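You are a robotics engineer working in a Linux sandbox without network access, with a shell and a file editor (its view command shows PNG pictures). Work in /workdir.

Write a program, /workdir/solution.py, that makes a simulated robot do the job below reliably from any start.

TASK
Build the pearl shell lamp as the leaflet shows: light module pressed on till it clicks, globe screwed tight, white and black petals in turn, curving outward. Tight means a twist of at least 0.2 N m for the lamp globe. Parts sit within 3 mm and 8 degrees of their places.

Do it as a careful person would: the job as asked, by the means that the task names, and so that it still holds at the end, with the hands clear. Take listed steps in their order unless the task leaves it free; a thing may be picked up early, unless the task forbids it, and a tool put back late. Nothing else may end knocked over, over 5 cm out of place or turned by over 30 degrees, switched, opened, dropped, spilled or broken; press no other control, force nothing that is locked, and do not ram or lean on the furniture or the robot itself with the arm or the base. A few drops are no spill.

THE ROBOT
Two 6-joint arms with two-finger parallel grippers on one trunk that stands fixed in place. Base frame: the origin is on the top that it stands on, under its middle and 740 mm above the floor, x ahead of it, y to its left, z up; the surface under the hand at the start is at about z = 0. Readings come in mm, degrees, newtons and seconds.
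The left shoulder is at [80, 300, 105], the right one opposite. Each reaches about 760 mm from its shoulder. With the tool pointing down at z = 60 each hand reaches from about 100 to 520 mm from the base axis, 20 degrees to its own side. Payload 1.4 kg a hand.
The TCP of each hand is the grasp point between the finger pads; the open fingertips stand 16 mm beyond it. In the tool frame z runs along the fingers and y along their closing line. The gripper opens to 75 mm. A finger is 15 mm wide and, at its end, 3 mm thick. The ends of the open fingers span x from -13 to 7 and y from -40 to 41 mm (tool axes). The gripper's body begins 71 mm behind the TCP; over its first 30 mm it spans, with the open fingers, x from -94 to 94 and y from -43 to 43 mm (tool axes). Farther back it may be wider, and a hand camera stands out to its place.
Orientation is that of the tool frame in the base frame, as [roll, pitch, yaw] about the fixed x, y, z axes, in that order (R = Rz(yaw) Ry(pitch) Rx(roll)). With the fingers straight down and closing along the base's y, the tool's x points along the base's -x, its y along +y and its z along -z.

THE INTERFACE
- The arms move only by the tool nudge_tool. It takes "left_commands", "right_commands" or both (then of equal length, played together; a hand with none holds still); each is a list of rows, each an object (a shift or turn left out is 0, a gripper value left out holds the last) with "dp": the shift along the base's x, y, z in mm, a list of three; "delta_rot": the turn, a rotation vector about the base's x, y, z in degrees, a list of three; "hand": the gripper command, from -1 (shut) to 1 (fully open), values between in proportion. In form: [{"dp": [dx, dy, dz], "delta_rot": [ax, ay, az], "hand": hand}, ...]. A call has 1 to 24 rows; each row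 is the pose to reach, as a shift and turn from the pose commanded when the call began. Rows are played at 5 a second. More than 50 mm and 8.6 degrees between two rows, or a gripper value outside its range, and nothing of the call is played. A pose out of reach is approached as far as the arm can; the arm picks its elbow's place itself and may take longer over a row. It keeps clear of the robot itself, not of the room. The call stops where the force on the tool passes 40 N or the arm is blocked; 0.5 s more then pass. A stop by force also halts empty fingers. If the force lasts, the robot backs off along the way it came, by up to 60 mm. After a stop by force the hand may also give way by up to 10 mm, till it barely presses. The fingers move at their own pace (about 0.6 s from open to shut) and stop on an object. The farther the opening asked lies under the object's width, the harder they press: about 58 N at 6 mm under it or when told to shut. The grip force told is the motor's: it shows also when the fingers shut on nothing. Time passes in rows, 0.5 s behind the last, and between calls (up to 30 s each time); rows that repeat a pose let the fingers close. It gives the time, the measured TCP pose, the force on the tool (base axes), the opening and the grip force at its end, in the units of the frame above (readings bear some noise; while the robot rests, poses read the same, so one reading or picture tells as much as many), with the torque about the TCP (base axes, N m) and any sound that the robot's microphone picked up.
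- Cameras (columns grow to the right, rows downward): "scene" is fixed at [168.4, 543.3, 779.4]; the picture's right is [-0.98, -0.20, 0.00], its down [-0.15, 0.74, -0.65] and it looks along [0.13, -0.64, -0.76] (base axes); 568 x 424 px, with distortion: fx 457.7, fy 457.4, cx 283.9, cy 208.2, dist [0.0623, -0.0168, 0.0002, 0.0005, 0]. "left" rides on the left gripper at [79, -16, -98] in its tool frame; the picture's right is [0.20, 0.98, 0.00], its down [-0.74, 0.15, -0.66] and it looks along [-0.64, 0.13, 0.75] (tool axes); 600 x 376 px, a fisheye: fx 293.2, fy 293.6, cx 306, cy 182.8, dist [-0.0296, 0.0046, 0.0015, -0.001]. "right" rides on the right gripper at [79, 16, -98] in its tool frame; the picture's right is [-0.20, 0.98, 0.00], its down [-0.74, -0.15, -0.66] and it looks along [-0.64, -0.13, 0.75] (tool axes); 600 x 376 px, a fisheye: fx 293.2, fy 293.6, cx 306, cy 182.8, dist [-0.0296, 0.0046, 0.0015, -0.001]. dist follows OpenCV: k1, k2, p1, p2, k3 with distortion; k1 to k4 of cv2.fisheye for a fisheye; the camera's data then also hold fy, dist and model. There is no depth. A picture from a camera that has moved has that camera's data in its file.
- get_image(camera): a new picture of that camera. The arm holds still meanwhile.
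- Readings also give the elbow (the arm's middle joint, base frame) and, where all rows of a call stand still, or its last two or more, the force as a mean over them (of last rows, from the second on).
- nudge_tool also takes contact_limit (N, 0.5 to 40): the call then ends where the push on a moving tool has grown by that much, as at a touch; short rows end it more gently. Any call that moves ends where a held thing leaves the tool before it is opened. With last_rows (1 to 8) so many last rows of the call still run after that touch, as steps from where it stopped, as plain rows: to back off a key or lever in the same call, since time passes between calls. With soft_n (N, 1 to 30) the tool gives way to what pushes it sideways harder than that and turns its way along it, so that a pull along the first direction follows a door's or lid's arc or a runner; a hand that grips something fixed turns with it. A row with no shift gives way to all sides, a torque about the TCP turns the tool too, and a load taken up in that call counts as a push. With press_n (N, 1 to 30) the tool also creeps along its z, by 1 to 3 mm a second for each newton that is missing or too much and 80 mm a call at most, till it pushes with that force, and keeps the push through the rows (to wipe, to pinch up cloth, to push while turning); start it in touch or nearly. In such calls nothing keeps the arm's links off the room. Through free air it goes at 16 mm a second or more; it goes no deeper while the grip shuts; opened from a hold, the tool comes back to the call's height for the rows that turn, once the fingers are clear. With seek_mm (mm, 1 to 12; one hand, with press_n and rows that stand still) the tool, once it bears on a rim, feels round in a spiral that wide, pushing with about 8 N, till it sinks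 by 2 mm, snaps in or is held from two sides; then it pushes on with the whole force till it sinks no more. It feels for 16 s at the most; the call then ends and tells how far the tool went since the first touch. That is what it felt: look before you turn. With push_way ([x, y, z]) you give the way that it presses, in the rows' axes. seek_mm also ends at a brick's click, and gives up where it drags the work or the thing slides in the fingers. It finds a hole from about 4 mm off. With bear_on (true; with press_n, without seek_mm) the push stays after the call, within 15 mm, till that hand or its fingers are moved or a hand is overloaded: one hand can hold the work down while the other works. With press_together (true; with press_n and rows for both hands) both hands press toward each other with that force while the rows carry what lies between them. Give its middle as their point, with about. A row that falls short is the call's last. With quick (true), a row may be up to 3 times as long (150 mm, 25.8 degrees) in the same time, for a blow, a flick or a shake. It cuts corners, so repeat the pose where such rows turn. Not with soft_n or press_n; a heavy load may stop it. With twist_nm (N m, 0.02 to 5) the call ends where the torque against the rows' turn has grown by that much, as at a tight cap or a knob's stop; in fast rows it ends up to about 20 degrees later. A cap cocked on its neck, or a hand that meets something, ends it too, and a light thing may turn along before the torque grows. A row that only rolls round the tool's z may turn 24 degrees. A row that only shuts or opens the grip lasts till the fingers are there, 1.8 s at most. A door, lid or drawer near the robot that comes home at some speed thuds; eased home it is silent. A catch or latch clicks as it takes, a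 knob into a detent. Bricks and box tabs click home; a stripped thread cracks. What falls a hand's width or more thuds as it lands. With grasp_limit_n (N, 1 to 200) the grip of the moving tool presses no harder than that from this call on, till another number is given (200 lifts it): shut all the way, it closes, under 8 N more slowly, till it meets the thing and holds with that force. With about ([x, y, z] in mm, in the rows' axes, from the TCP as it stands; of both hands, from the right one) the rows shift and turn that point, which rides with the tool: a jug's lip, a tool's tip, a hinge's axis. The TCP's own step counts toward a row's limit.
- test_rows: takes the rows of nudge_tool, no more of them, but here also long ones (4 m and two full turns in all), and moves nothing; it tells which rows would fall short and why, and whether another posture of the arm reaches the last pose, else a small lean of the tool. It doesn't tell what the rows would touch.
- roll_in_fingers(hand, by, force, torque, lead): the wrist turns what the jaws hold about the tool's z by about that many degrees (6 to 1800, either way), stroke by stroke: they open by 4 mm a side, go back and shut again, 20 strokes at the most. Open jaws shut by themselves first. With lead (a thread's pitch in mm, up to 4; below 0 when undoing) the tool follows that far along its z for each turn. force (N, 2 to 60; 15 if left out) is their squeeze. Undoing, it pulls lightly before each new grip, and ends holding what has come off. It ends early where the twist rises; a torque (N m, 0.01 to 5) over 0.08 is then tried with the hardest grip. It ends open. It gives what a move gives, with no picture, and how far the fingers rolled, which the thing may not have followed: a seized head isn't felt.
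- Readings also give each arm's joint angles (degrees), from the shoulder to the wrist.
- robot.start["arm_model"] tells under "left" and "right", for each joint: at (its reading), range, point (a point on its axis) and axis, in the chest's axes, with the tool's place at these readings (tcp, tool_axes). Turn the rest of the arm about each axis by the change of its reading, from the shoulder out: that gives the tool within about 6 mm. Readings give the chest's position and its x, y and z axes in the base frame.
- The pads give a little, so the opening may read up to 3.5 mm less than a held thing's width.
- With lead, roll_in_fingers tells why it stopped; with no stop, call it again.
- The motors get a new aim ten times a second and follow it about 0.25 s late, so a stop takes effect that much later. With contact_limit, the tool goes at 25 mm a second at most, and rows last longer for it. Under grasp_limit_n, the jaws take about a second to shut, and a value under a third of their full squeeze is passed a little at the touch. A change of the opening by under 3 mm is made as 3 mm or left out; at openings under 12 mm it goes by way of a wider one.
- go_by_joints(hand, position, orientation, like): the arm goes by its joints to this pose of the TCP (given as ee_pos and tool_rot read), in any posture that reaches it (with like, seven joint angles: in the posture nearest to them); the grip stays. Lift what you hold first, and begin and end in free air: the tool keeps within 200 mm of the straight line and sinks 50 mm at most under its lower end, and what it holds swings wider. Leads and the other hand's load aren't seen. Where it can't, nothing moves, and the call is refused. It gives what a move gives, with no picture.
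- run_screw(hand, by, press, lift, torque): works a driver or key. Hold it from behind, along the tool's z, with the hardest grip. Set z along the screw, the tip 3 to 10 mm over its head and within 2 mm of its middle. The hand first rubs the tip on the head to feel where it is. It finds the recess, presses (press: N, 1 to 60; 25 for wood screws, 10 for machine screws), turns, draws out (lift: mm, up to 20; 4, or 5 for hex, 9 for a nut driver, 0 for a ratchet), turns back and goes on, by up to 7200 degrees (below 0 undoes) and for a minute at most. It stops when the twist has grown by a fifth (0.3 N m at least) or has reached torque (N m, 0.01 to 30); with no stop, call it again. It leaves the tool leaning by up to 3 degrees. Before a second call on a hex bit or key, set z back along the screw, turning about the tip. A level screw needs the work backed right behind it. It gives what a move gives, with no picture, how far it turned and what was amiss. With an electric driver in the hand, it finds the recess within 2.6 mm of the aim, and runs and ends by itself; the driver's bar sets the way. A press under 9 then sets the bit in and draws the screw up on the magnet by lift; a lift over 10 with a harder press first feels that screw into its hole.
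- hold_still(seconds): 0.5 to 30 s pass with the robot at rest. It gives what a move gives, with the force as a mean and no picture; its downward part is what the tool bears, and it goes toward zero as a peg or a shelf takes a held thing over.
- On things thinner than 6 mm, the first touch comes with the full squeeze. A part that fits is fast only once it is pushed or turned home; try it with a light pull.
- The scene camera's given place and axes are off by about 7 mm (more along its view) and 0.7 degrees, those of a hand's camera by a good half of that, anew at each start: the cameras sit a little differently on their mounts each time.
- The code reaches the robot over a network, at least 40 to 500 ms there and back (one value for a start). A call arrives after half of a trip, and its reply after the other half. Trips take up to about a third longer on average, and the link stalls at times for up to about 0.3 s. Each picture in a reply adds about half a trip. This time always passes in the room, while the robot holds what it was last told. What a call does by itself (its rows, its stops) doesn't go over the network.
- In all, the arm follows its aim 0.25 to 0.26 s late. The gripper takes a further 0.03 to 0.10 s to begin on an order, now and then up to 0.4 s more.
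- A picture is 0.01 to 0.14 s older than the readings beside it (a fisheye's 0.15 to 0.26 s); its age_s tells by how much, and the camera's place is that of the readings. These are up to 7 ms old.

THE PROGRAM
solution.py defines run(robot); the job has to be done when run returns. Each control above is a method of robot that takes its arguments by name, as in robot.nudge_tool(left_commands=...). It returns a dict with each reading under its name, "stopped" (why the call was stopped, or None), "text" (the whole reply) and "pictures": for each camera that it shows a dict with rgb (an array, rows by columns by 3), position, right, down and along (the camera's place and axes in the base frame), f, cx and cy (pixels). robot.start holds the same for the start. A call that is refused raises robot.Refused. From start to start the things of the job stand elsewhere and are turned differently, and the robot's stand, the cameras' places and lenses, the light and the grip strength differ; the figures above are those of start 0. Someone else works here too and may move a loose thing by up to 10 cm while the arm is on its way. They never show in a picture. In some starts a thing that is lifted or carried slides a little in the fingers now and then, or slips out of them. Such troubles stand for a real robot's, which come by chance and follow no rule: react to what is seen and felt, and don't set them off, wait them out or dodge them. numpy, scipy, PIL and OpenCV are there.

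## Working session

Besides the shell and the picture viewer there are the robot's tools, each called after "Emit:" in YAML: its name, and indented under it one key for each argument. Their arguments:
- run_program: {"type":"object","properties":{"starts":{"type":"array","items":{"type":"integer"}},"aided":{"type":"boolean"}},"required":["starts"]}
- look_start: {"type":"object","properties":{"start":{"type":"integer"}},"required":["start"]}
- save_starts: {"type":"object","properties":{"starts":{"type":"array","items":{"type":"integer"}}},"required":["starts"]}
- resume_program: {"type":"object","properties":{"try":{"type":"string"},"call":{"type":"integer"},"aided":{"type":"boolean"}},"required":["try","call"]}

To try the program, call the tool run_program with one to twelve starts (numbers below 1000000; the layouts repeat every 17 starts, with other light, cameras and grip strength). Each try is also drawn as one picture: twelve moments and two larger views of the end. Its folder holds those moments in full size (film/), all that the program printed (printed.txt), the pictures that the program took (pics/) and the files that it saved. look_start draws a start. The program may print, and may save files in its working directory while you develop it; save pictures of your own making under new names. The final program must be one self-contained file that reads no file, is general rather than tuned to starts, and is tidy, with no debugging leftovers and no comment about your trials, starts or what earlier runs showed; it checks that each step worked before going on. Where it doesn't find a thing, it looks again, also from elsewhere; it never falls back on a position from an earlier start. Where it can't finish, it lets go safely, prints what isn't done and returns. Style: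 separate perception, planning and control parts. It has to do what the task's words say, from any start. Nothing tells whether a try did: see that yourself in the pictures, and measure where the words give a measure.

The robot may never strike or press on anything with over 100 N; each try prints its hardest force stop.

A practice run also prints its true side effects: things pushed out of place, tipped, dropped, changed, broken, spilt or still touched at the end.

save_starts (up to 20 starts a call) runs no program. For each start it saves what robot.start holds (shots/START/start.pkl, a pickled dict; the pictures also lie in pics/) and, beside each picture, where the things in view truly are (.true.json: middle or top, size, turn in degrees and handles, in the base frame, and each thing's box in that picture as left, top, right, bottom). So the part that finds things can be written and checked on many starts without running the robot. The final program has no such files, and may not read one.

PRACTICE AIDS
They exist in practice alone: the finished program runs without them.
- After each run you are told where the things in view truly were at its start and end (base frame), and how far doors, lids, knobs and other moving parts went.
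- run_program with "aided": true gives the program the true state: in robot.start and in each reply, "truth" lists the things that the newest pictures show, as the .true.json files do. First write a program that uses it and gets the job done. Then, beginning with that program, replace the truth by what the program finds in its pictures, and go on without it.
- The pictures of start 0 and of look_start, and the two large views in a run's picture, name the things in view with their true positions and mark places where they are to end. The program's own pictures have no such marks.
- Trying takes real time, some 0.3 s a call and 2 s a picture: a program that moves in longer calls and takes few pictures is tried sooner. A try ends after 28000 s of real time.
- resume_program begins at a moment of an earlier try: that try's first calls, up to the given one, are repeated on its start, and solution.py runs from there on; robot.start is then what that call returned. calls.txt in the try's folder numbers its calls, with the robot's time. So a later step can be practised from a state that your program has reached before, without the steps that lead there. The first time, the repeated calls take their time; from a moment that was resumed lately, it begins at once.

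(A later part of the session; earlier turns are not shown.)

```bash
cd /workdir && cat src/10_geometry.py src/15_shapes.py
```

```text
"""Builds the pearl shell lamp: battery, light module, globe, white petals, black petals.

Lengths are in mm and angles in degrees. A pose is a 4 x 4 matrix in the base frame.
The file has five parts: geometry, perception, planning, control and the job itself.
"""
import heapq
import itertools
from dataclasses import dataclass, field
from functools import cached_property, lru_cache

import cv2
import numpy as np
from numpy.linalg import inv, norm
from scipy.linalg import block_diag
from scipy.optimize import least_squares
from scipy.spatial import cKDTree
from scipy.spatial.distance import cdist
from scipy.spatial.transform import Rotation

# ======================================================================================
# GEOMETRY: poses, the arms' kinematics and the shapes of the things
# ======================================================================================

UP = np.array([0.0, 0.0, 1.0])
SIDES = {"left": 1.0, "right": -1.0}


def shift(x=0.0, y=0.0, z=0.0):
    """A translation; like turn, it takes arrays and then gives a stack of poses."""
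    x, y, z = np.broadcast_arrays(x, y, z)
    pose = np.tile(np.eye(4), x.shape + (1, 1))
    pose[..., :3, 3] = np.stack([x, y, z], -1)
    return pose


def turn(axis, degrees):
    angle = np.radians(degrees)
    i, j = {"x": (1, 2), "y": (2, 0), "z": (0, 1)}[axis]
    pose = np.tile(np.eye(4), np.shape(angle) + (1, 1))
    pose[..., i, i] = pose[..., j, j] = np.cos(angle)
    pose[..., j, i] = np.sin(angle)
    pose[..., i, j] = -np.sin(angle)
    return pose


def make_pose(position, rotation):
    pose = shift(*np.moveaxis(np.asarray(position, float), -1, 0))
    pose[..., :3, :3] = rotation
    return pose


def screw(step):
    """The motion of a six-vector (a shift and a rotation vector), or a stack of them."""
    step = np.asarray(step, float)
    half = Rotation.from_rotvec(step[..., 3:] / 2, degrees=True).as_matrix()
    return make_pose((half @ step[..., :3, None])[..., 0], half @ half)


def unscrew(pose):
    rotation = Rotation.from_matrix(pose[..., :3, :3]).as_rotvec(degrees=True)
    back = Rotation.from_rotvec(-rotation / 2, degrees=True).as_matrix()
    return np.concatenate([(back @ pose[..., :3, 3:])[..., 0], rotation], -1)


def difference(goal, start):
    """The shift and the turn, both along the base's axes, that take start to goal."""
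    rotation = goal[..., :3, :3] @ np.swapaxes(start[..., :3, :3], -1, -2)
    return np.concatenate([goal[..., :3, 3] - start[..., :3, 3],
                           Rotation.from_matrix(rotation).as_rotvec(degrees=True)], -1)


def stepped(pose, step):
    """The reverse of difference."""
    return make_pose(pose[:3, 3] + step[..., :3], screw(step)[..., :3, :3] @ pose[:3, :3])


def apply(pose, points):
    return np.asarray(points, float) @ np.swapaxes(pose[..., :3, :3], -1, -2) + (
        pose[..., None, :3, 3] if pose.ndim > 2 else pose[:3, 3])


def unit(vectors):
    return vectors / np.maximum(norm(vectors, axis=-1, keepdims=True), 1e-9)


def heading(vector):
    return np.degrees(np.arctan2(vector[..., 1], vector[..., 0]))


def angle_between(a, b):
    return np.degrees(np.arccos(np.clip(np.sum(unit(a) * unit(b), -1), -1, 1)))


def wrapped(degrees, period=360.0):
    return (degrees + period / 2) % period - period / 2


JOINT_MIN = np.array([-148.0, -88, 2, -88, 2, -118])
JOINT_MAX = np.array([173.0, 118, 175, 88, 178, 118])
WRIST_TO_TOOL = shift(166.3, 0, -44) @ turn("y", 90)


def link_poses(side, joints):
    """The frames of the shoulder, the elbow, the forearm's end, the wrist and the tool."""
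    q = np.moveaxis(np.asarray(joints, float), -1, 0)
    shoulder = shift(60, 300 * side, 105) @ turn("z", -side * q[0]) @ shift(20) @ turn("y", q[1])
    elbow = shoulder @ shift(z=264) @ turn("y", q[2] - 90)
    forearm = elbow @ shift(245, 0, 60) @ turn("y", q[3])
    wrist = forearm @ shift(74) @ turn("z", side * (q[4] - 90))
    return shoulder, elbow, forearm, wrist, wrist @ turn("x", -side * q[5]) @ WRIST_TO_TOOL


def inverse_kinematics(side, tool):
    """The joint angles for tool poses; NaN where the arm is too short."""
    wrist = tool @ inv(WRIST_TO_TOOL)
    centre = wrist[..., :3, 3] - [60, 300 * side, 105]
    azimuth = heading(centre)
    local = turn("z", -azimuth) @ wrist
    swing = np.degrees(np.arcsin(np.clip(local[..., 1, 0], -1, 1)))
    pitch = (np.degrees(np.arctan2(-local[..., 2, 0], local[..., 0, 0])) + 90) % 360 - 90
    rest = turn("z", -swing) @ turn("y", -pitch) @ local
    roll = np.degrees(np.arctan2(rest[..., 2, 1], rest[..., 1, 1]))
    out = np.hypot(centre[..., 0], centre[..., 1]) - 20 - 74 * np.cos(np.radians(pitch))
    up = centre[..., 2] + 74 * np.sin(np.radians(pitch))
    upper, lower = 264.0, np.hypot(245, 60)
    cosine = (out ** 2 + up ** 2 - upper ** 2 - lower ** 2) / (2 * upper * lower)
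    bend = np.arccos(np.where(abs(cosine) <= 1, cosine, np.nan))
    lean = np.degrees(np.arctan2(out, up) - np.arctan2(lower * np.sin(bend), upper + lower * cosine))
    elbow = np.degrees(bend + np.arctan2(60, 245))
    return np.stack([-side * azimuth, lean, elbow, pitch - lean - elbow + 90, 90 + side * swing, -side * roll], -1)


def joint_margin(joints):
    """How far the joint that is nearest to its limit is from it."""
    return np.nan_to_num(np.minimum(joints - JOINT_MIN, JOINT_MAX - joints).min(-1), nan=-99.0)


def thinned(points, cell):
    return points[np.unique(np.round(points / cell), axis=0, return_index=True)[1]]


class Shape:
    """A closed surface lofted through rings of points, with a material for each band."""

    def __init__(self, rings, materials, spacing=3.0):
        rings = np.asarray(rings, float)
        caps = [np.broadcast_to(ring.mean(0), ring.shape)[None] for ring in (rings[0], rings[-1])]
        grid = np.concatenate([caps[0], rings, caps[1]])
        a, b = grid[:-1], np.roll(grid[:-1], -1, 1)
        d, c = grid[1:], np.roll(grid[1:], -1, 1)
        bands, around = a.shape[:2]
        self.points = rings.reshape(-1, 3)
        self.middle = (self.points.min(0) + self.points.max(0)) / 2
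        self.radius = norm(self.points - self.middle, axis=1).max()
        self.quads = np.stack([a, b, c, d], 2).reshape(-1, 4, 3)
        self.centres = self.quads.mean(1)
        self.normals = unit(np.cross(c - a, d - b)).reshape(-1, 3)
        self.materials = np.repeat(materials, around)
        face = np.arange(bands * around).reshape(bands, around)
        edges = [(a[1:-1], d[1:-1], face[1:-1], np.roll(face, 1, 1)[1:-1]), (a[1:], b[1:], face[1:], face[:-1])]
        start, end, one, other = (np.concatenate([e[k].reshape((-1,) + e[k].shape[2:]) for e in edges])
                                  for k in range(4))
        counts = np.maximum(np.round(norm(end - start, axis=1) / spacing), 1).astype(int)
        edge = np.repeat(np.arange(len(counts)), counts)
        along = np.concatenate([(np.arange(n) + 0.5) / n for n in counts])[:, None]
        self.edge_points = start[edge] + along * (end - start)[edge]
        self.edge_steps = (end - start)[edge] / counts[edge, None]
        self.edge_faces = np.stack([one[edge], other[edge]], 1)

    @cached_property
    def skin(self):
        """Points all over the surface, about 3 mm apart."""
        points = []
        for a, b, c, d in self.quads:
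            u, v = (np.linspace(0, 1, int(max(norm(p - q), norm(r - s)) / 2.5) + 2)
                    for p, q, r, s in ((a, b, c, d), (a, d, b, c)))
            u, v = (grid.reshape(-1, 1) for grid in np.meshgrid(u, v))
            points.append((a * (1 - u) + b * u) * (1 - v) + (d * (1 - u) + c * u) * v)
        return thinned(np.concatenate(points), 3.0)

    def facing(self, eye):
        return np.sum(self.normals * (eye - self.centres), 1) > 0

    def hides(self, eye, points):
        """Which points lie behind this shape when seen from the eye (all in its own frame)."""
        front = self.facing(eye)
        corners = self.quads[front] - eye
        rays = points - eye
        within = np.ones((len(points), len(corners)), bool)
        for k in range(4):
            within &= rays @ np.cross(corners[:, k], corners[:, (k + 1) % 4]).T <= 0
        depth = np.sum(self.normals[front] * (self.centres[front] - eye), 1)
        return (within & ((rays - 1.5 * unit(rays)) @ self.normals[front].T < depth)).any(1)

    def outline(self, eye):
        """The visible points on the silhouette and on the borders between materials.

        Gives the points, the steps along the edge, the way out of the material, and the material.
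        """
        faces = self.edge_faces
        front = self.facing(eye)[faces]
        border = front.all(1) & (self.materials[faces[:, 0]] != self.materials[faces[:, 1]])
        chosen = (front[:, 0] != front[:, 1]) | border
        faces, front, border = faces[chosen], front[chosen], border[chosen]
        first = np.where(border, self.materials[faces[:, 0]] < self.materials[faces[:, 1]], front[:, 0])
        inner, outer = np.where(first, faces.T, faces.T[::-1])
        points, steps = self.edge_points[chosen], self.edge_steps[chosen]
        away = np.where(border[:, None], self.centres[outer] - self.centres[inner],
                        self.normals[inner] + self.normals[outer])
        outward = unit(np.cross(steps, points - eye))
        outward *= np.sign(np.sum(outward * away, 1))[:, None]
        seen = ~self.hides(eye, points + 0.3 * outward) & (self.materials[inner] != TABLE)
        return points[seen], steps[seen], outward[seen], self.materials[inner][seen]


BRASS, BLUE, ORANGE, CREAM, WHITE, PEARL, TEAL, WOOD, DARK, TABLE = range(10)


def turned_shape(profile, materials, around=32, spacing=3.0):
    """A body of revolution about z from (radius, height) pairs."""
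    angles = np.arange(around) * 2 * np.pi / around
    return Shape([np.c_[r * np.cos(angles), r * np.sin(angles), np.full(around, z)] for r, z in profile],
                 materials, spacing)


def oblong(x0, x1, y0, y1, z):
    return [(x0, y0, z), (x1, y0, z), (x1, y1, z), (x0, y1, z)]



PETAL_SECTIONS = np.array([  # height above the tab's end, half width, offset toward the hollow side
    [16.2, 8.2, 0.1], [22.3, 11.0, 0.2], [28.3, 13.6, 0.4], [34.4, 15.9, 1.1], [40.4, 17.8, 2.1],
    [46.4, 19.2, 3.4], [52.6, 20.2, 5.0], [59.0, 20.8, 6.9], [65.3, 20.9, 9.3], [71.6, 20.3, 12.2],
    [77.9, 18.5, 15.4], [84.4, 15.7, 19.1], [90.3, 11.5, 23.3], [93.3, 8.7, 25.8], [95.7, 5.8, 27.6],
    [98.1, 1.6, 29.4]])
FINGER_SECTIONS = np.array([  # tool z; x of back and front; y of inner back, inner front, outer front, outer back
    [-65.0, -98.0, 6.5, 3.0, -1.0, 27.0, 14.0], [-40.0, -58.0, 6.2, 3.4, -0.8, 19.3, 10.0],
    [-10.7, -29.0, 5.7, 0.9, 1.1, 7.7, 6.0], [4.7, -17.3, 5.8, 0.6, -0.2, 5.1, 4.0],
    [16.0, -5.4, 5.7, 0.3, 0.3, 3.0, 3.0]])


def petal_shape(material):
    """z runs from the end of the brass tab to the tip, y points to the hollow side."""
    def ring(z, half, y, edge, middle):
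        return [(-half, y - edge, z), (0, y - middle, z), (half, y - edge, z),
                (half, y + edge, z), (0, y + middle, z), (-half, y + edge, z)]

    tab = [ring(z, 7.7, 0, 2.4, 2.4) for z in (0, 15.8)]
    blade = [ring(z, half, y, 0.3, min(1.7, half / 2)) for z, half, y in PETAL_SECTIONS]
    return Shape(tab + blade, [BRASS] * 2 + [material] * (len(blade) + 1))


def finger_shapes(gap):
    rings = np.array([[(back, a, z), (front, b, z), (front, c, z), (back, d, z)]
                      for z, back, front, a, b, c, d in FINGER_SECTIONS]) + [0, gap / 2, 0]
    return [Shape(r, [DARK] * 6) for r in (rings, rings[:, ::-1] * [1, -1, 1])]


BASE_TOP, SOCKET_TOP, SLOT_RING, TAB_DEPTH = 40.0, 62.0, 60.0, 14.0
SHAPES = {
    "base": turned_shape([(85.8, 0), (85.8, 18), (79.4, 18), (79.4, 39.4), (27, 40), (27, 43.5), (20.6, 43.5),
                          (20.6, 61)],
                         [DARK] * 3 + [ORANGE] * 2 + [BRASS] * 4, around=48, spacing=6.0),
    "battery": turned_shape([(13.6, 0), (13.6, 39)], [BLUE] * 3),
    "module": turned_shape([(18.5, 0), (18.5, 24)], [TABLE, TABLE, WHITE]),
    "globe": turned_shape([(24.5, 0), (24.5, 14), (27.8, 20), (29.2, 26), (29.2, 54), (26, 62), (21.7, 70), (16, 75),
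                           (1, 78)], [BRASS] * 2 + [CREAM] * 8),
    "white petal": petal_shape(PEARL),
    "black petal": petal_shape(TEAL),
    "rack": Shape([oblong(-110, 110, -20, 20, z) for z in (0, 18)], [WOOD] * 3, spacing=5.0),
}
```

```bash
cd /workdir && cat src/20_vision.py
```

```text
# ======================================================================================
# PERCEPTION: colours, outlines, the arms' true poses and where the things are
# ======================================================================================

SWATCHES = np.array([  # material; log brightness, red/green and blue/green beside the table's; their spreads
    (BRASS, 0.15, 0.120, -0.420, 0.20, 0.030, 0.090), (BRASS, -0.31, 0.195, -0.700, 0.30, 0.032, 0.140),
    (BRASS, -0.73, 0.273, -0.945, 0.20, 0.040, 0.140), (BRASS, -1.35, 0.520, -1.020, 0.24, 0.110, 0.230),
    (BLUE, -0.23, -0.177, 0.309, 0.30, 0.051, 0.060), (BLUE, -0.51, -0.343, 0.476, 0.32, 0.058, 0.050),
    (BLUE, -0.57, -0.519, 0.589, 0.30, 0.066, 0.040),
    (ORANGE, 0.13, 0.151, -0.048, 0.17, 0.041, 0.048), (ORANGE, -0.10, 0.245, -0.187, 0.17, 0.025, 0.050),
    (ORANGE, -0.28, 0.305, -0.353, 0.20, 0.022, 0.065), (ORANGE, -0.45, 0.356, -0.546, 0.22, 0.024, 0.070),
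    (CREAM, 0.34, 0.009, -0.090, 0.14, 0.011, 0.023), (CREAM, 0.08, 0.037, -0.138, 0.22, 0.015, 0.027),
    (WHITE, 0.43, -0.030, 0.040, 0.12, 0.012, 0.024), (WHITE, 0.40, -0.012, -0.010, 0.11, 0.014, 0.035),
    (PEARL, 0.53, -0.074, 0.103, 0.13, 0.020, 0.016), (PEARL, 0.27, -0.062, 0.066, 0.16, 0.028, 0.022),
    (PEARL, 0.00, -0.060, 0.065, 0.16, 0.022, 0.022),
    (TEAL, -0.42, -0.135, 0.116, 0.22, 0.041, 0.053), (TEAL, -0.88, -0.240, 0.110, 0.20, 0.046, 0.040),
    (TEAL, -0.95, -0.150, 0.190, 0.17, 0.044, 0.040), (TEAL, -1.05, -0.357, 0.048, 0.18, 0.079, 0.040),
    (WOOD, 0.19, 0.099, -0.231, 0.15, 0.012, 0.022), (WOOD, 0.07, 0.082, -0.189, 0.30, 0.012, 0.021),
    (WOOD, -0.39, 0.126, -0.281, 0.20, 0.016, 0.036),
    (DARK, -0.85, -0.044, 0.093, 0.25, 0.024, 0.032), (DARK, -1.20, -0.011, 0.052, 0.28, 0.032, 0.040),
    (TABLE, 0.00, 0.000, 0.000, 0.10, 0.010, 0.014), (TABLE, -0.25, 0.005, -0.008, 0.22, 0.016, 0.022)],
    np.float32)
STRANGE_COLOUR = 1.0  # the likelihood of a colour that belongs to no known material


def beliefs(colours, favoured=None):
    """For each colour, the chance of each material; a favoured one gets the benefit of the doubt."""
    mean, weight = SWATCHES[:, 1:4], SWATCHES[:, 4:] ** -2
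    flat = colours.reshape(-1, 3)
    distance = flat ** 2 @ weight.T - 2 * flat @ (mean * weight).T + np.sum(mean ** 2 * weight, 1)
    tail = 1 / (1 + distance / 12) ** 2
    member = (SWATCHES[:, :1] == np.arange(TABLE + 1)) * np.sqrt(weight.prod(1))[:, None].astype(np.float32)
    likelihood = (tail * tail * tail * tail @ member).reshape(colours.shape[:-1] + (-1,))
    if favoured is not None:
        likelihood *= 1 + 4 * (favoured[..., None] == np.arange(TABLE + 1))
    return likelihood / (likelihood.sum(-1, keepdims=True) + STRANGE_COLOUR)


def log_colours(rgb):
    red, green, blue = np.moveaxis(np.log(rgb.astype(np.float32) + 8), -1, 0)
    return np.stack([(red + green + blue) / 3, red - green, blue - green], -1)


def sample(image, pixels):
    pixels = pixels.astype(np.float32)
    return cv2.remap(image, pixels[..., 0], pixels[..., 1], cv2.INTER_LINEAR)


def picture_pose(picture):
    axes = np.array([picture["right"], picture["down"], picture["along"]]).T
    return make_pose(picture["position"], Rotation.from_matrix(axes).as_matrix())


def read_pose(reply, side):
    rotation = Rotation.from_euler("xyz", reply[side + "_tool_rot"], degrees=True)
    return make_pose(reply[side + "_ee_pos"], rotation.as_matrix())


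class Camera:
    """A hand's fisheye camera: its lens, and the table's colour as it shows it."""

    def __init__(self, picture):
        self.focal = np.array([picture["f"], picture["fy"]])
        self.centre = np.array([picture["cx"], picture["cy"]])
        self.bend = np.r_[np.asarray(picture["dist"])[::-1], 1]
        self.table_colour = np.array([4.68, 0.065, -0.09], np.float32)
        rows, columns = picture["rgb"].shape[:2]
        self.grid = self.rays(np.stack(np.meshgrid(np.arange(columns), np.arange(rows)), -1)).astype(np.float32)

    def project(self, points):
        radius = np.maximum(norm(points[..., :2], axis=-1, keepdims=True), 1e-9)
        angle = np.minimum(np.arctan2(radius, points[..., 2:]), 1.5)
        return self.centre + self.focal * points[..., :2] / radius * angle * np.polyval(self.bend, angle ** 2)

    def rays(self, pixels):
        flat = (pixels - self.centre) / self.focal
        angle = bent = np.maximum(norm(flat, axis=-1, keepdims=True), 1e-9)
        for _ in range(5):
            angle = bent / np.polyval(self.bend, angle ** 2)
        return np.concatenate([flat / bent * np.sin(angle), np.cos(angle)], -1)


class ArmModel:
    """Where a hand and its camera truly are for given joint readings.

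    The unknowns are six joint offsets, a shift of the arm, the sag of three joints and the camera's mount.
    """

    EXPECTED = np.r_[0, -0.1, -0.45, 0, 0, 0, 2.3, 0, 3.5, 0.85, 0.75, 0.1, 0, 0, 0, -0.3, 0.1, 0]
    SPREAD = np.r_[0.5, 0.4, 0.5, 2.5, 1.8, 3.5, 1.8, 1.5, 1.5, 0.25, 0.35, 0.3, 4, 4, 4, 0.3, 0.3, 0.3]
    MOUNT = np.array([78.5, -16.3, -97.7])

    def __init__(self, side, start):
        self.side, self.sign = side, SIDES[side]
        self.camera = Camera(start["pictures"][side])
        self.told_mount = inv(read_pose(start, side)) @ picture_pose(start["pictures"][side])
        self.start_joints = inverse_kinematics(self.sign, read_pose(start, side))
        self.values = self.EXPECTED.copy()

    @property
    def mount(self):
        return make_pose(self.MOUNT * [1, self.sign, 1], self.told_mount[:3, :3]) @ screw(self.values[12:])

    def errors(self, joints):
        """True joint angles minus their readings."""
        lean, forearm, hand = (np.radians(np.sum(joints[..., 1:k], -1)) for k in (2, 3, 4))
        wrist = np.sin(hand)
        elbow = 0.7 * np.sin(forearm - 0.24) + 0.3 * wrist
        shoulder = 0.6 * (np.sin(lean) + elbow)
        sag = np.stack([shoulder, elbow, wrist], -1) * self.values[9:12]
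        return self.values[:6] + np.concatenate([0 * sag[..., :1], sag, 0 * sag[..., :2]], -1)

    @property
    def origin(self):
        """The arm's shift; where the arm starts, its readings put the tool about right."""
        read, true = link_poses(self.sign, self.start_joints + [0 * self.values[:6], self.values[:6]])[-1][:, :3, 3]
        return shift(*(self.values[6:9] + read - true))

    def links(self, joints):
        origin = self.origin
        return [origin @ pose for pose in link_poses(self.sign, joints + self.errors(joints))]

    def tool(self, joints):
        return self.links(joints)[-1]

    def joints_for(self, tool):
        joints = inverse_kinematics(self.sign, inv(self.origin) @ tool)
        return joints - self.errors(joints - self.errors(joints))


class View:
    """One picture of a hand's camera."""

    def __init__(self, arm, picture, gap):
        self.arm, self.camera, self.gap = arm, arm.camera, gap
        self.rgb = cv2.GaussianBlur(np.ascontiguousarray(picture["rgb"]), (0, 0), 0.7)
        self.joints = inverse_kinematics(arm.sign, picture_pose(picture) @ inv(arm.told_mount))
        self.free = (self.camera.grid[..., 2] > 0.56).astype(np.uint8) * 255
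        self.free[290:] = 0

    @property
    def pose(self):
        return self.arm.tool(self.joints) @ self.arm.mount

    def mask_fingers(self):
        between = np.linspace(0, 1, 5)[:, None, None]
        cover = np.zeros_like(self.free)
        for finger in finger_shapes(self.gap):
            rings = apply(inv(self.arm.mount), finger.points).reshape(-1, 4, 3)
            for upper, lower in zip(rings, rings[1:]):
                pixels = self.camera.project(upper + between * (lower - upper)).reshape(-1, 2)
                cv2.fillConvexPoly(cover, cv2.convexHull(np.round(pixels).astype(np.int32)), 255)
        self.free[cv2.dilate(cover, np.ones((5, 5), np.uint8)) > 0] = 0

    def even_light(self):
        """Takes out shade and bright patches, going by the table around each place."""
        colours = self.colours(self.rgb[2::4, 2::4])
        table = (norm(colours[..., 1:], axis=2) < 0.035) & (abs(colours[..., 0] + 0.15) < 0.45)
        table = (table & (self.free[2::4, 2::4] > 0)).astype(np.float32)
        shade = cv2.GaussianBlur(table * colours[..., 0], (0, 0), 7) / (cv2.GaussianBlur(table, (0, 0), 7) + 0.05)
        gain = np.exp(-cv2.resize(shade, self.rgb.shape[1::-1]))[..., None]
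        self.rgb = np.clip((self.rgb + np.float32(8)) * gain - 7.5, 0, 255).astype(np.uint8)

    def colours(self, rgb):
        return log_colours(rgb) - self.camera.table_colour

    def on_plane(self, rays, height):
        """Where rays of this camera meet a level plane; far away for those that don't."""
        pose = self.pose
        rays = rays @ pose[:3, :3].T
        return pose[:3, 3] + rays * (height - pose[2, 3]) / np.minimum(rays[..., 2:], -1e-3)

    def shows(self, points):
        """Which of these points, given in the camera's frame, are in the picture and clear of the hand."""
        return sample(self.free, self.camera.project(points)[None])[0] == 255

    @cached_property
    def slots(self):
        """The rays to dark marks on an orange ground."""
        red = self.rgb[..., 0].astype(np.float32)
        ground = cv2.morphologyEx(red, cv2.MORPH_CLOSE, np.ones((19, 19), np.uint8))
        count, labels, boxes, _ = cv2.connectedComponentsWithStats((red < 0.6 * ground).astype(np.uint8))
        marks = []
        for label, (left, top, width, height, area) in enumerate(boxes):
            window = np.s_[top - 4:top + height + 4, left - 4:left + width + 4]
            if not 8 <= area <= 900 or min(left, top) < 4 or self.free[window].min() == 0:
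                continue
            near, gap, far = (cv2.dilate((labels[window] == label).astype(np.uint8), np.ones((k, k), np.uint8)) > 0
                              for k in (3, 5, 7))
            around = self.colours(self.rgb[window][far & ~gap])
            if np.mean(beliefs(around)[:, ORANGE] > 0.3) < 0.75:
                continue
            light, dark = np.median(red[window][far & ~gap]), np.percentile(red[window][labels[window] == label], 40)
            weight = np.clip(((light - red[window]) / max(light - dark, 1) - 0.2) / 0.6, 0, 1) * near
            rows, columns = np.indices(weight.shape)
            marks.append(np.array([np.sum(weight * columns), np.sum(weight * rows)]) / weight.sum()
                         + [left - 4, top - 4])
        return self.camera.rays(np.reshape(marks, (-1, 2)))


def learn_table_colour(views):
    """Sets the colour that a camera's pictures are compared with."""
    colours = []
    for view in views:
        x, y, _ = np.moveaxis(view.on_plane(view.camera.grid[::4, ::4], 0), -1, 0)
        table = (view.free[::4, ::4] > 0) & (x > 80) & (x < 470) & (abs(y) < 500)
        colours.append(log_colours(view.rgb[::4, ::4][table]))
    colours, camera = np.concatenate(colours), views[0].camera
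    for width in (0.2, 0.07):
        alike = norm((colours - camera.table_colour) * [0.2, 1, 1], axis=1) < width
        if alike.any():
            camera.table_colour = np.median(colours[alike], 0)


# ---- fitting a shape's outline in one picture ----

def covariance(spreads, frame):
    """The covariance of a thing's pose, from spreads along and about the axes of a frame within the thing."""
    rotation = frame[:3, :3]
    lever = np.cross(frame[:3, 3], rotation.T).T * np.pi / 180
    carry = np.block([[rotation, lever], [np.zeros((3, 3)), rotation]]) * spreads
    return carry @ carry.T


def find_edges(view, pixels, normals, materials, reach):
    """How far along each normal its material ends, and how clear that is (0 to 1)."""
    offsets = np.arange(-np.ceil(reach) - 3.5, np.ceil(reach) + 3.6, 0.5)
    track = pixels[:, None] + offsets[:, None] * normals[:, None]
    colours = view.colours(sample(view.rgb, track))
    belief = np.take_along_axis(beliefs(colours, materials[:, None]), materials[:, None, None], 2)[..., 0]
    total = np.cumsum(np.pad(belief, ((0, 0), (1, 0))), 1)
    mean = (total[:, 5:] - total[:, :-5]) / 5
    drop = np.maximum(mean[:, :-8] - mean[:, 8:], 0)
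    change = (colours[:, 8:-4] - colours[:, 4:-8]) * [1, 2, 2]
    contrast = norm(change * np.exp(colours[:, 6:-6, :1]), axis=2)
    free = cv2.erode(sample(view.free, track), np.ones((1, 7), np.uint8))[:, 6:-6] == 255
    offsets = offsets[6:-6]
    best = 1 + np.argmax((drop * np.sqrt(contrast) * free * np.exp(-0.5 * (offsets / reach) ** 2))[:, 1:-1], 1)
    rows = np.arange(len(best))
    before, peak, after = (np.sqrt(drop[rows, best + k]) * contrast[rows, best + k] for k in (-1, 0, 1))
    fine = np.clip(0.25 * (before - after) / np.minimum(before - 2 * peak + after, -1e-6), -0.4, 0.4)
    return offsets[best] + fine, np.clip(2.5 * drop[rows, best] - 0.4, 0, 1) * free[rows, best]


@dataclass(eq=False)
class Sighting:
    """What one picture tells of a thing's pose in the camera's frame."""

    arm: ArmModel
    joints: np.ndarray
    pose: np.ndarray
    weights: np.ndarray = field(default_factory=lambda: np.zeros((6, 6)))
    offset: np.ndarray = field(default_factory=lambda: np.zeros(6))
    seen: float = 0.0  # the share of the outline that is in view
    match: float = 0.0  # the share of that which was found
    slots: int = 0

    @property
    def good(self):
        return self.seen > 0.3 and self.match > 0.5 or self.slots >= 3


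def outline_terms(view, shape, pose, reach, others):
    """Points of the outline, the ways out of it, how far out the edges were found, and how clearly."""
    points, steps, outward, materials = shape.outline(inv(pose)[:3, 3])
    if len(points) < 8:
        return None
    visible = view.shows(apply(pose, points))
    for other, other_pose in others:
        visible &= ~other.hides(inv(other_pose)[:3, 3], apply(inv(other_pose) @ pose, points))
    if visible.sum() < 8:
        return None
    points, steps, outward, materials = points[visible], steps[visible], outward[visible], materials[visible]
    placed = apply(pose, points)
    pixels = view.camera.project(placed)
    normals = unit(view.camera.project(apply(pose, points + 0.1 * outward)) - pixels)
    offsets, clarity = find_edges(view, pixels, normals, materials, reach)
    found = view.camera.rays(pixels + offsets[:, None] * normals) @ pose[:3, :3]
    misses = view.camera.focal[0] * np.sum(outward * (found - unit(placed) @ pose[:3, :3]), 1)
    lengths = norm(view.camera.project(apply(pose, points + steps)) - pixels, axis=1)
    return points, outward, misses, clarity, np.minimum(lengths / 5, 1), visible.mean()


def slot_terms(view, pose, reach):
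    """The same for the middles of the base's slots, with two ways for each."""
    points = apply(turn("z", np.arange(6) * 60.0), [[SLOT_RING, 0, BASE_TOP]])[:, 0]
    rays, found = unit(points - inv(pose)[:3, 3]), view.slots @ pose[:3, :3]
    terms = []
    for point, ray in zip(points, rays):
        misses = view.camera.focal[0] * (found - ray)
        if len(found) and norm(misses, axis=1).min() < reach:
            across = unit(np.cross(ray, UP))
            terms += [np.r_[point, way, way @ misses[norm(misses, axis=1).argmin()]]
                      for way in (across, np.cross(ray, across))]
    terms = np.reshape(terms, (-1, 7))
    return terms[:, :3], terms[:, 3:6], terms[:, 6]


def sight(view, shape, expected, doubt, others=(), wobble=(0.4, 0.12)):
    """Fits a shape near its expected pose in the camera's frame; doubt is that pose's covariance."""
    sighting = Sighting(view.arm, view.joints, expected)
    focal, eye = view.camera.focal[0], inv(expected)
    moves = np.c_[np.tile(np.eye(3), (2, 1)), np.cross(shape.points[[0, -1], None], np.eye(3)).reshape(6, 3) / 57.3]
    spread = np.sqrt(np.max(np.sum(moves @ doubt * moves, 1)))
    reach = np.clip(1.5 * spread * focal / norm(shape.middle - eye[:3, 3]), 3, 16)
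    prior = inv(doubt)
    for reach in [r for r in reach * 0.65 ** np.arange(5) if r > 2.8] + [2.5, 2.5]:
        pose = sighting.pose
        terms = outline_terms(view, shape, pose, reach, others)
        if terms is None:
            return Sighting(view.arm, view.joints, expected)
        points, ways, misses, clarity, share, sighting.seen = terms
        sighting.match = np.average((clarity > 0.3) & (abs(misses) < 1.5), weights=share + 1e-6)
        weights, swell = clarity * share / 0.7 ** 2, np.ones(len(points))
        if shape is SHAPES["base"]:
            more = slot_terms(view, pose, reach + 1.5)
            points, ways, misses = (np.concatenate(pair) for pair in zip((points, ways, misses), more))
            weights, swell = np.r_[weights / 6, np.full(len(more[0]), 25.0)], np.r_[swell, 0 * more[2]]
            sighting.slots = len(more[0]) // 2
        scale = focal / norm(apply(pose, points), axis=1)[:, None]
        slopes = np.c_[ways * scale, np.cross(points, ways) * scale * np.pi / 180, swell]
        pull = np.r_[prior @ unscrew(inv(pose) @ expected), 0]
        stiffness = block_diag(prior, 1 / 0.45 ** 2)
        step = np.zeros(7)
        for width in (reach, reach / 2, reach / 3):
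            weighted = slopes.T * weights / (1 + ((misses - slopes @ step) / width) ** 2) ** 2
            step = np.linalg.solve(weighted @ slopes + stiffness, weighted @ misses + pull)
        sighting.pose = pose @ screw(step[:6])
    information, slope = weighted @ slopes, weighted @ (misses - slopes[:, :6] @ step[:6])
    share = information[:6, 6] / (information[6, 6] + stiffness[6, 6])
    information, slope = information[:6, :6] - np.outer(share, information[6, :6]), slope[:6] - share * slope[6]
    blur = inv(np.eye(6) + information @ covariance(np.repeat(wobble, 3), eye))
    values, axes = np.linalg.eigh((blur @ information + (blur @ information).T) / 2)
    roots = np.sqrt(np.maximum(values, 1e-6))
    sighting.weights, sighting.offset = (axes * roots).T, axes.T @ blur @ slope / roots * (values > 1e-6)
    return sighting
```

```bash
cd /workdir && cat src/25_world.py
```

```text
# ---- the things on the table ----

WANTED = {"base": 1, "rack": 2, "globe": 1, "battery": 1, "module": 1, "white petal": 3, "black petal": 3}
BLOBS = {  # material, the height at which it shows, and the least and the most area there
    "rack": (WOOD, 15, 2500, 25000), "globe": (CREAM, 29, 1300, 12000), "battery": (BLUE, 22, 350, 5000),
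    "module": (WHITE, 24, 300, 2500), "white petal": (PEARL, 10, 600, 9000), "black petal": (TEAL, 10, 500, 9000)}
PETAL_RESTS = [  # hollow side up, hollow side down, and leaning on something with the tip or the tab
    shift(z=14) @ turn("x", 109), shift(z=2.5) @ turn("x", 74) @ turn("z", 180),
    shift(z=2.5) @ turn("x", 90), shift(z=22) @ turn("x", 119), shift(z=2.5) @ turn("x", 62) @ turn("z", 180)]


def is_petal(kind):
    return kind.endswith("petal")


def in_work_area(points):
    x, y = points[..., 0], points[..., 1]
    return (x > 0) & (x < 640) & (abs(y) < 700)


@dataclass(eq=False)
class Thing:
    kind: str
    pose: np.ndarray
    sightings: list = field(default_factory=list)

    def __post_init__(self):
        self.shape, self.rest = SHAPES[self.kind], self.pose

    @property
    def middle(self):
        return apply(self.pose, self.shape.middle)

    @property
    def evidence(self):
        """How strongly the pictures speak for this thing; one in which it is missing speaks against it."""
        return sum(s.seen * (s.match - 0.5) * 2 for s in self.sightings)

    def doubt(self, sideways, heading_spread, height=0.0, tilt=0.0, pivot=None):
        """The covariance of the pose of this thing, given in level axes about its middle."""
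        turns = heading_spread if self.kind not in ("battery", "module") else 0.1
        spreads = [sideways, sideways, max(height, 0.1), max(tilt, 0.1), max(tilt, 0.1), turns]
        return covariance(spreads, inv(self.pose) @ shift(*(self.middle if pivot is None else pivot)))

    def resting(self):
        """The pose in which the thing would rest, and the inverse covariance of its own about that.

        A petal may lean on something at any angle, but mostly touches the table somewhere.
        """
        if not is_petal(self.kind):
            return self.rest, inv(self.doubt(100, 60, 0.2, 0.1))
        points = apply(self.pose, self.shape.points)
        lowest = points[points[:, 2].argmin()]
        if lowest[2] > 6:
            return self.rest, inv(self.doubt(100, 60, 8, 15))
        return shift(z=-lowest[2]) @ self.pose, inv(self.doubt(100, 60, 0.7, 8, lowest))

    def settle(self):
        """Moves the pose to where the sightings agree best."""
        sightings = [s for s in self.sightings if s.good]
        places = [s.arm.tool(s.joints) @ s.arm.mount @ s.pose for s in sightings]
        for width in (1e3, 8, 4, 4) if sightings else ():
            rest, information = self.resting()
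            slope = information @ unscrew(inv(self.pose) @ rest)
            for sighting, error in zip(sightings, unscrew(inv(places) @ self.pose)):
                miss = sighting.offset - sighting.weights @ error
                weighted = sighting.weights.T / (1 + miss @ miss / width ** 2)
                information, slope = information + weighted @ sighting.weights, slope + weighted @ miss
            self.pose = self.pose @ screw(np.linalg.solve(information, slope))


class Fingers:
    """The ends of both fingers, as one shape in the tool's frame."""

    def __init__(self, gap):
        self.shapes = finger_shapes(gap)
        self.points, self.middle = self.shapes[0].points[4:], np.zeros(3)

    def outline(self, eye):
        points, *rest = map(np.concatenate, zip(*(shape.outline(eye) for shape in self.shapes)))
        return [values[points[:, 2] > -36] for values in (points, *rest)]


def hexagon_pose(view):
    """The base's pose from its ring of slots in one picture, or None."""
    marks = view.on_plane(view.slots, BASE_TOP)
    marks = marks[in_work_area(marks)]
    ring = apply(turn("z", np.arange(6) * 60.0), [[SLOT_RING, 0, BASE_TOP]])[:, 0]
    best, fewest = None, 2
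    for one, other in itertools.permutations(marks, 2):
        if abs(norm(other - one) - SLOT_RING) < 12:
            pose = shift(*(one + other) / 2) @ turn("z", heading(other - one) - 120) @ shift(*-(ring[0] + ring[1]) / 2)
            misses = norm(apply(pose, ring)[:, None] - marks, axis=2).min(1)
            count = np.sum(np.maximum(1 - (misses / 20) ** 2, 0))
            if count > fewest + 0.3:
                best, fewest = pose, count - 0.3
    return best


def blob_guesses(view, kind, chances):
    """For each patch of a thing's colour in a picture, the poses in which the thing might lie there."""
    material, height, least, most = BLOBS[kind]
    chance = chances[..., material] + {PEARL: chances[..., WHITE], WHITE: chances[..., BRASS]}.get(material, 0)
    mask = ((cv2.blur(chance, (3, 3)) > 0.5) & (view.free > 0)).astype(np.uint8)
    count, labels, boxes, _ = cv2.connectedComponentsWithStats(cv2.morphologyEx(mask, cv2.MORPH_OPEN, np.ones((3, 3))))
    eye = view.pose[:3, 3]
    for label in np.flatnonzero((boxes[:, 4] > 60) & (boxes[:, 4] < 40000) & (np.arange(count) > 0)):
        points = view.on_plane(view.camera.grid[labels == label], height)
        areas = norm(points - eye, axis=1) ** 3 / (eye[2] - height) / view.camera.focal.prod()
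        centre = np.average(points, 0, areas)
        if not (least < areas.sum() < most and in_work_area(centre)) or norm(centre - eye) > 3 * eye[2]:
            continue
        if material == WHITE and chances[labels == label][:, WHITE].mean() < 0.3:
            continue
        along = np.linalg.eigh(np.cov(points[:, :2].T, aweights=areas))[1][:, 1]
        frame = shift(*centre[:2]) @ turn("z", heading(along))
        low, high = np.percentile(apply(inv(frame), points)[:, 0], [0.5, 99.5])
        if kind == "rack":
            poses = [frame @ shift(x) for x in (low + 110, high - 110)]
        elif kind == "globe":
            poses = [frame @ turn("z", a) @ shift(-44, 0, 29) @ turn("y", 90) for a in range(0, 360, 30)]
        elif is_petal(kind):
            poses = [frame @ turn("z", a) @ shift(0, 56) @ rest for a in (90, -90) for rest in PETAL_RESTS]
        else:
            poses = [frame]
        yield areas.sum() / norm(centre - eye), centre, poses


class World:
    """The arms' calibration and the things that have been found."""

    def __init__(self, start):
        self.arms = {side: ArmModel(side, start) for side in SIDES}
        self.things = []
        self.mounts = []

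    def all(self, kind):
        return [thing for thing in self.things if thing.kind == kind]

    @property
    def base(self):
        return self.all("base")[0]

    @property
    def free_ahead(self):
        """Up to where the table is free of the leaflet: at least as far as the parts lie."""
        return max([LEAFLET_FOOT] + [apply(t.pose, t.shape.points)[:, 0].max() + 15 for t in self.things])

    def missing(self):
        return [kind for kind, count in WANTED.items() if len(self.all(kind)) < count]

    def sight(self, view, thing, doubt, **options):
        """Fits a thing in a picture, minding what stands before it."""
        camera = inv(view.pose)
        middle = apply(camera, thing.middle)
        others = []
        for other in self.things:
            place = apply(camera, other.middle)
            apart = np.radians(angle_between(place, middle))
            if other is not thing and apart < other.shape.radius / norm(place) + thing.shape.radius / norm(middle):
                others.append((other.shape, camera @ other.pose))
        return sight(view, thing.shape, camera @ thing.pose, doubt, others, **options)

    def locate(self, thing, views, slack, wobble=(0.4, 0.12), most=99):
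        """Fits a thing in the nearest pictures that show it, and sets its pose from them."""
        ranked = []
        for view in views:
            pose = view.pose
            shown = view.shows(apply(inv(pose) @ thing.pose, thing.shape.points[::3])).mean()
            if shown > 0.3 and norm(thing.middle - pose[:3, 3]) < min(700, 3.5 * pose[2, 3]):
                ranked.append((norm(thing.middle - pose[:3, 3]) / shown, len(ranked), view))
        tilt = 1.5 * slack if is_petal(thing.kind) else 0.2 * slack
        doubt = thing.doubt(slack, 1.5 * slack if thing.kind != "rack" else 0.6 * slack, 0.5 * slack, tilt)
        thing.sightings = [self.sight(view, thing, doubt, wobble=wobble) for *_, view in sorted(ranked)[:most]]
        thing.settle()

    def find_mount(self, views):
        """Finds where a camera sits from the outline of the fingers before it."""
        arm = views[0].arm
        for spreads in ([4, 0.5], [1.5, 0.4]):
            doubt = covariance(np.repeat(spreads, 3), arm.mount)
            found = [sight(view, Fingers(view.gap), inv(arm.mount), doubt, wobble=(0.3, 0.05)) for view in views]
            self.mounts = [s for s in self.mounts if s.arm is not arm] + [s for s in found if s.good]
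            self.calibrate()

    def calibrate(self):
        """Adjusts both arms' models and the things' poses together, so that all sightings agree."""
        things = [thing for thing in self.things if any(s.good for s in thing.sightings)]
        arms, size = list(self.arms.values()), len(ArmModel.SPREAD)
        pairs = [(k, s) for k, thing in enumerate(things) for s in thing.sightings if s.good]
        owners, sightings = zip(*pairs + [(-1, s) for s in self.mounts]) if pairs or self.mounts else ((), ())
        if not sightings:
            return
        owners, joints = np.array(owners), np.array([s.joints for s in sightings])
        undo, weights = inv([s.pose for s in sightings]), np.array([s.weights for s in sightings])
        offsets, first = np.array([s.offset for s in sightings]), np.array([s.arm is arms[0] for s in sightings])
        starts = np.array([thing.pose for thing in things] + [np.eye(4)])
        rests, holds = zip(*[thing.resting() for thing in things], (np.eye(4), np.eye(6)))
        rests, holds = inv(rests), np.linalg.cholesky(holds).swapaxes(1, 2)

        def misfit(values):
            poses = starts @ screw(values[2 * size:].reshape(-1, 6))
            relative = np.zeros((len(sightings), 4, 4))
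            for arm, own, chosen in zip(arms, values[:2 * size].reshape(2, size), (first, ~first)):
                arm.values = own
                in_tool = inv(arm.tool(joints[chosen])) @ poses[owners[chosen]]
                in_tool[owners[chosen] < 0] = np.eye(4)
                relative[chosen] = inv(arm.mount) @ in_tool
            misses = (weights @ unscrew(undo @ relative)[..., None])[..., 0] - offsets
            misses /= (1 + np.sum(misses ** 2, 1, keepdims=True) / 16) ** 0.35
            priors = [(arm.values - arm.EXPECTED) / arm.SPREAD for arm in arms]
            return np.concatenate([misses.ravel(), (holds @ unscrew(rests @ poses)[..., None]).ravel(), *priors])

        values = np.concatenate([arm.values for arm in arms] + [np.zeros(6 * len(starts))])
        values = least_squares(misfit, values, x_scale="jac", ftol=1e-3, max_nfev=15).x
        misfit(values)
        for thing, step in zip(things, values[2 * size:].reshape(-1, 6)):
            thing.pose = thing.pose @ screw(step)

    def find_base(self, views):
        """Finds the base by its slots, even while the arms are not yet calibrated."""
        found = []
        for view in views:
            pose = hexagon_pose(view)
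            if pose is not None:
                guess = Thing("base", pose)
                fit = sight(view, guess.shape, inv(view.pose) @ pose, guess.doubt(8, 4, 15, 4))
                if fit.slots >= 3 and fit.match > 0.5:
                    found.append((fit, view.pose @ fit.pose))
        if found:
            best = max(found, key=lambda pair: pair[0].slots + pair[0].match)[1]
            base = Thing("base", shift(*best[:2, 3]) @ turn("z", heading(best[:, 0])))
            self.things.append(base)
            for _, pose in found:
                view = next(view for view in views if view.joints is _.joints)
                pose = pose @ turn("z", 60 * round(wrapped(heading(best[:, 0]) - heading(pose[:, 0])) / 60))
                base.sightings.append(sight(view, base.shape, inv(view.pose) @ pose, base.doubt(2, 1, 2, 1)))

    def find(self, kinds, views, wobble=(0.4, 0.12)):
        """Looks for the missing things of these kinds; a find has to fit in the pictures that show its place."""
        patches = {kind: [] for kind in kinds}
        for view in views:
            chances = beliefs(view.colours(view.rgb))
            for kind in kinds:
                patches[kind] += [(*guess, view) for guess in blob_guesses(view, kind, chances)]
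        for kind in kinds:
            found = []
            for _, centre, poses, view in sorted(patches[kind], key=lambda patch: -patch[0]):
                sure = self.all(kind) + [thing for thing in found if thing.evidence > 1.5]
                if not any(self.covers(thing, centre) for thing in sure):
                    found += self.best_guess(kind, poses, view, views, wobble)
            for thing in sorted(found, key=lambda thing: -thing.evidence):
                if kind in self.missing() and not any(self.same(thing, other) for other in self.things):
                    self.things.append(thing)

    @staticmethod
    def covers(thing, point):
        along = apply(inv(thing.pose), point)
        return abs(along[0]) < 110 and abs(along[1]) < 25 if thing.kind == "rack" else (
            norm((point - thing.middle)[:2]) < 22)

    @staticmethod
    def same(thing, other):
        return norm(thing.middle - other.middle) < 18 or thing.kind == other.kind == "rack" and (
            World.covers(thing, other.middle))

    def best_guess(self, kind, poses, view, views, wobble):
        guesses = [Thing(kind, pose) for pose in poses]
        guesses.sort(key=lambda guess: -likeness(view, guess))
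        for guess in guesses[:4]:
            self.locate(guess, [view], 6, wobble)
        guesses = [guess for guess in guesses[:4] if guess.evidence > 0]
        for guess in guesses:
            for slack in (6, 3):
                self.locate(guess, views, slack, wobble, most=4)
        return sorted((guess for guess in guesses if guess.evidence > 0.4), key=lambda guess: -guess.evidence)[:1]


def likeness(view, thing):
    """How well the colours in a picture suit a thing in its present pose, each material counting alike."""
    pose, shape = inv(view.pose) @ thing.pose, thing.shape
    faces = shape.facing(inv(pose)[:3, 3]) & (shape.materials != TABLE)
    materials = shape.materials[faces]
    colours = view.colours(sample(view.rgb, view.camera.project(apply(pose, shape.centres[faces]))[None])[0])
    chances = beliefs(colours, materials)[np.arange(len(materials)), materials]
    return sum(chances[materials == material].mean() for material in set(materials))
```

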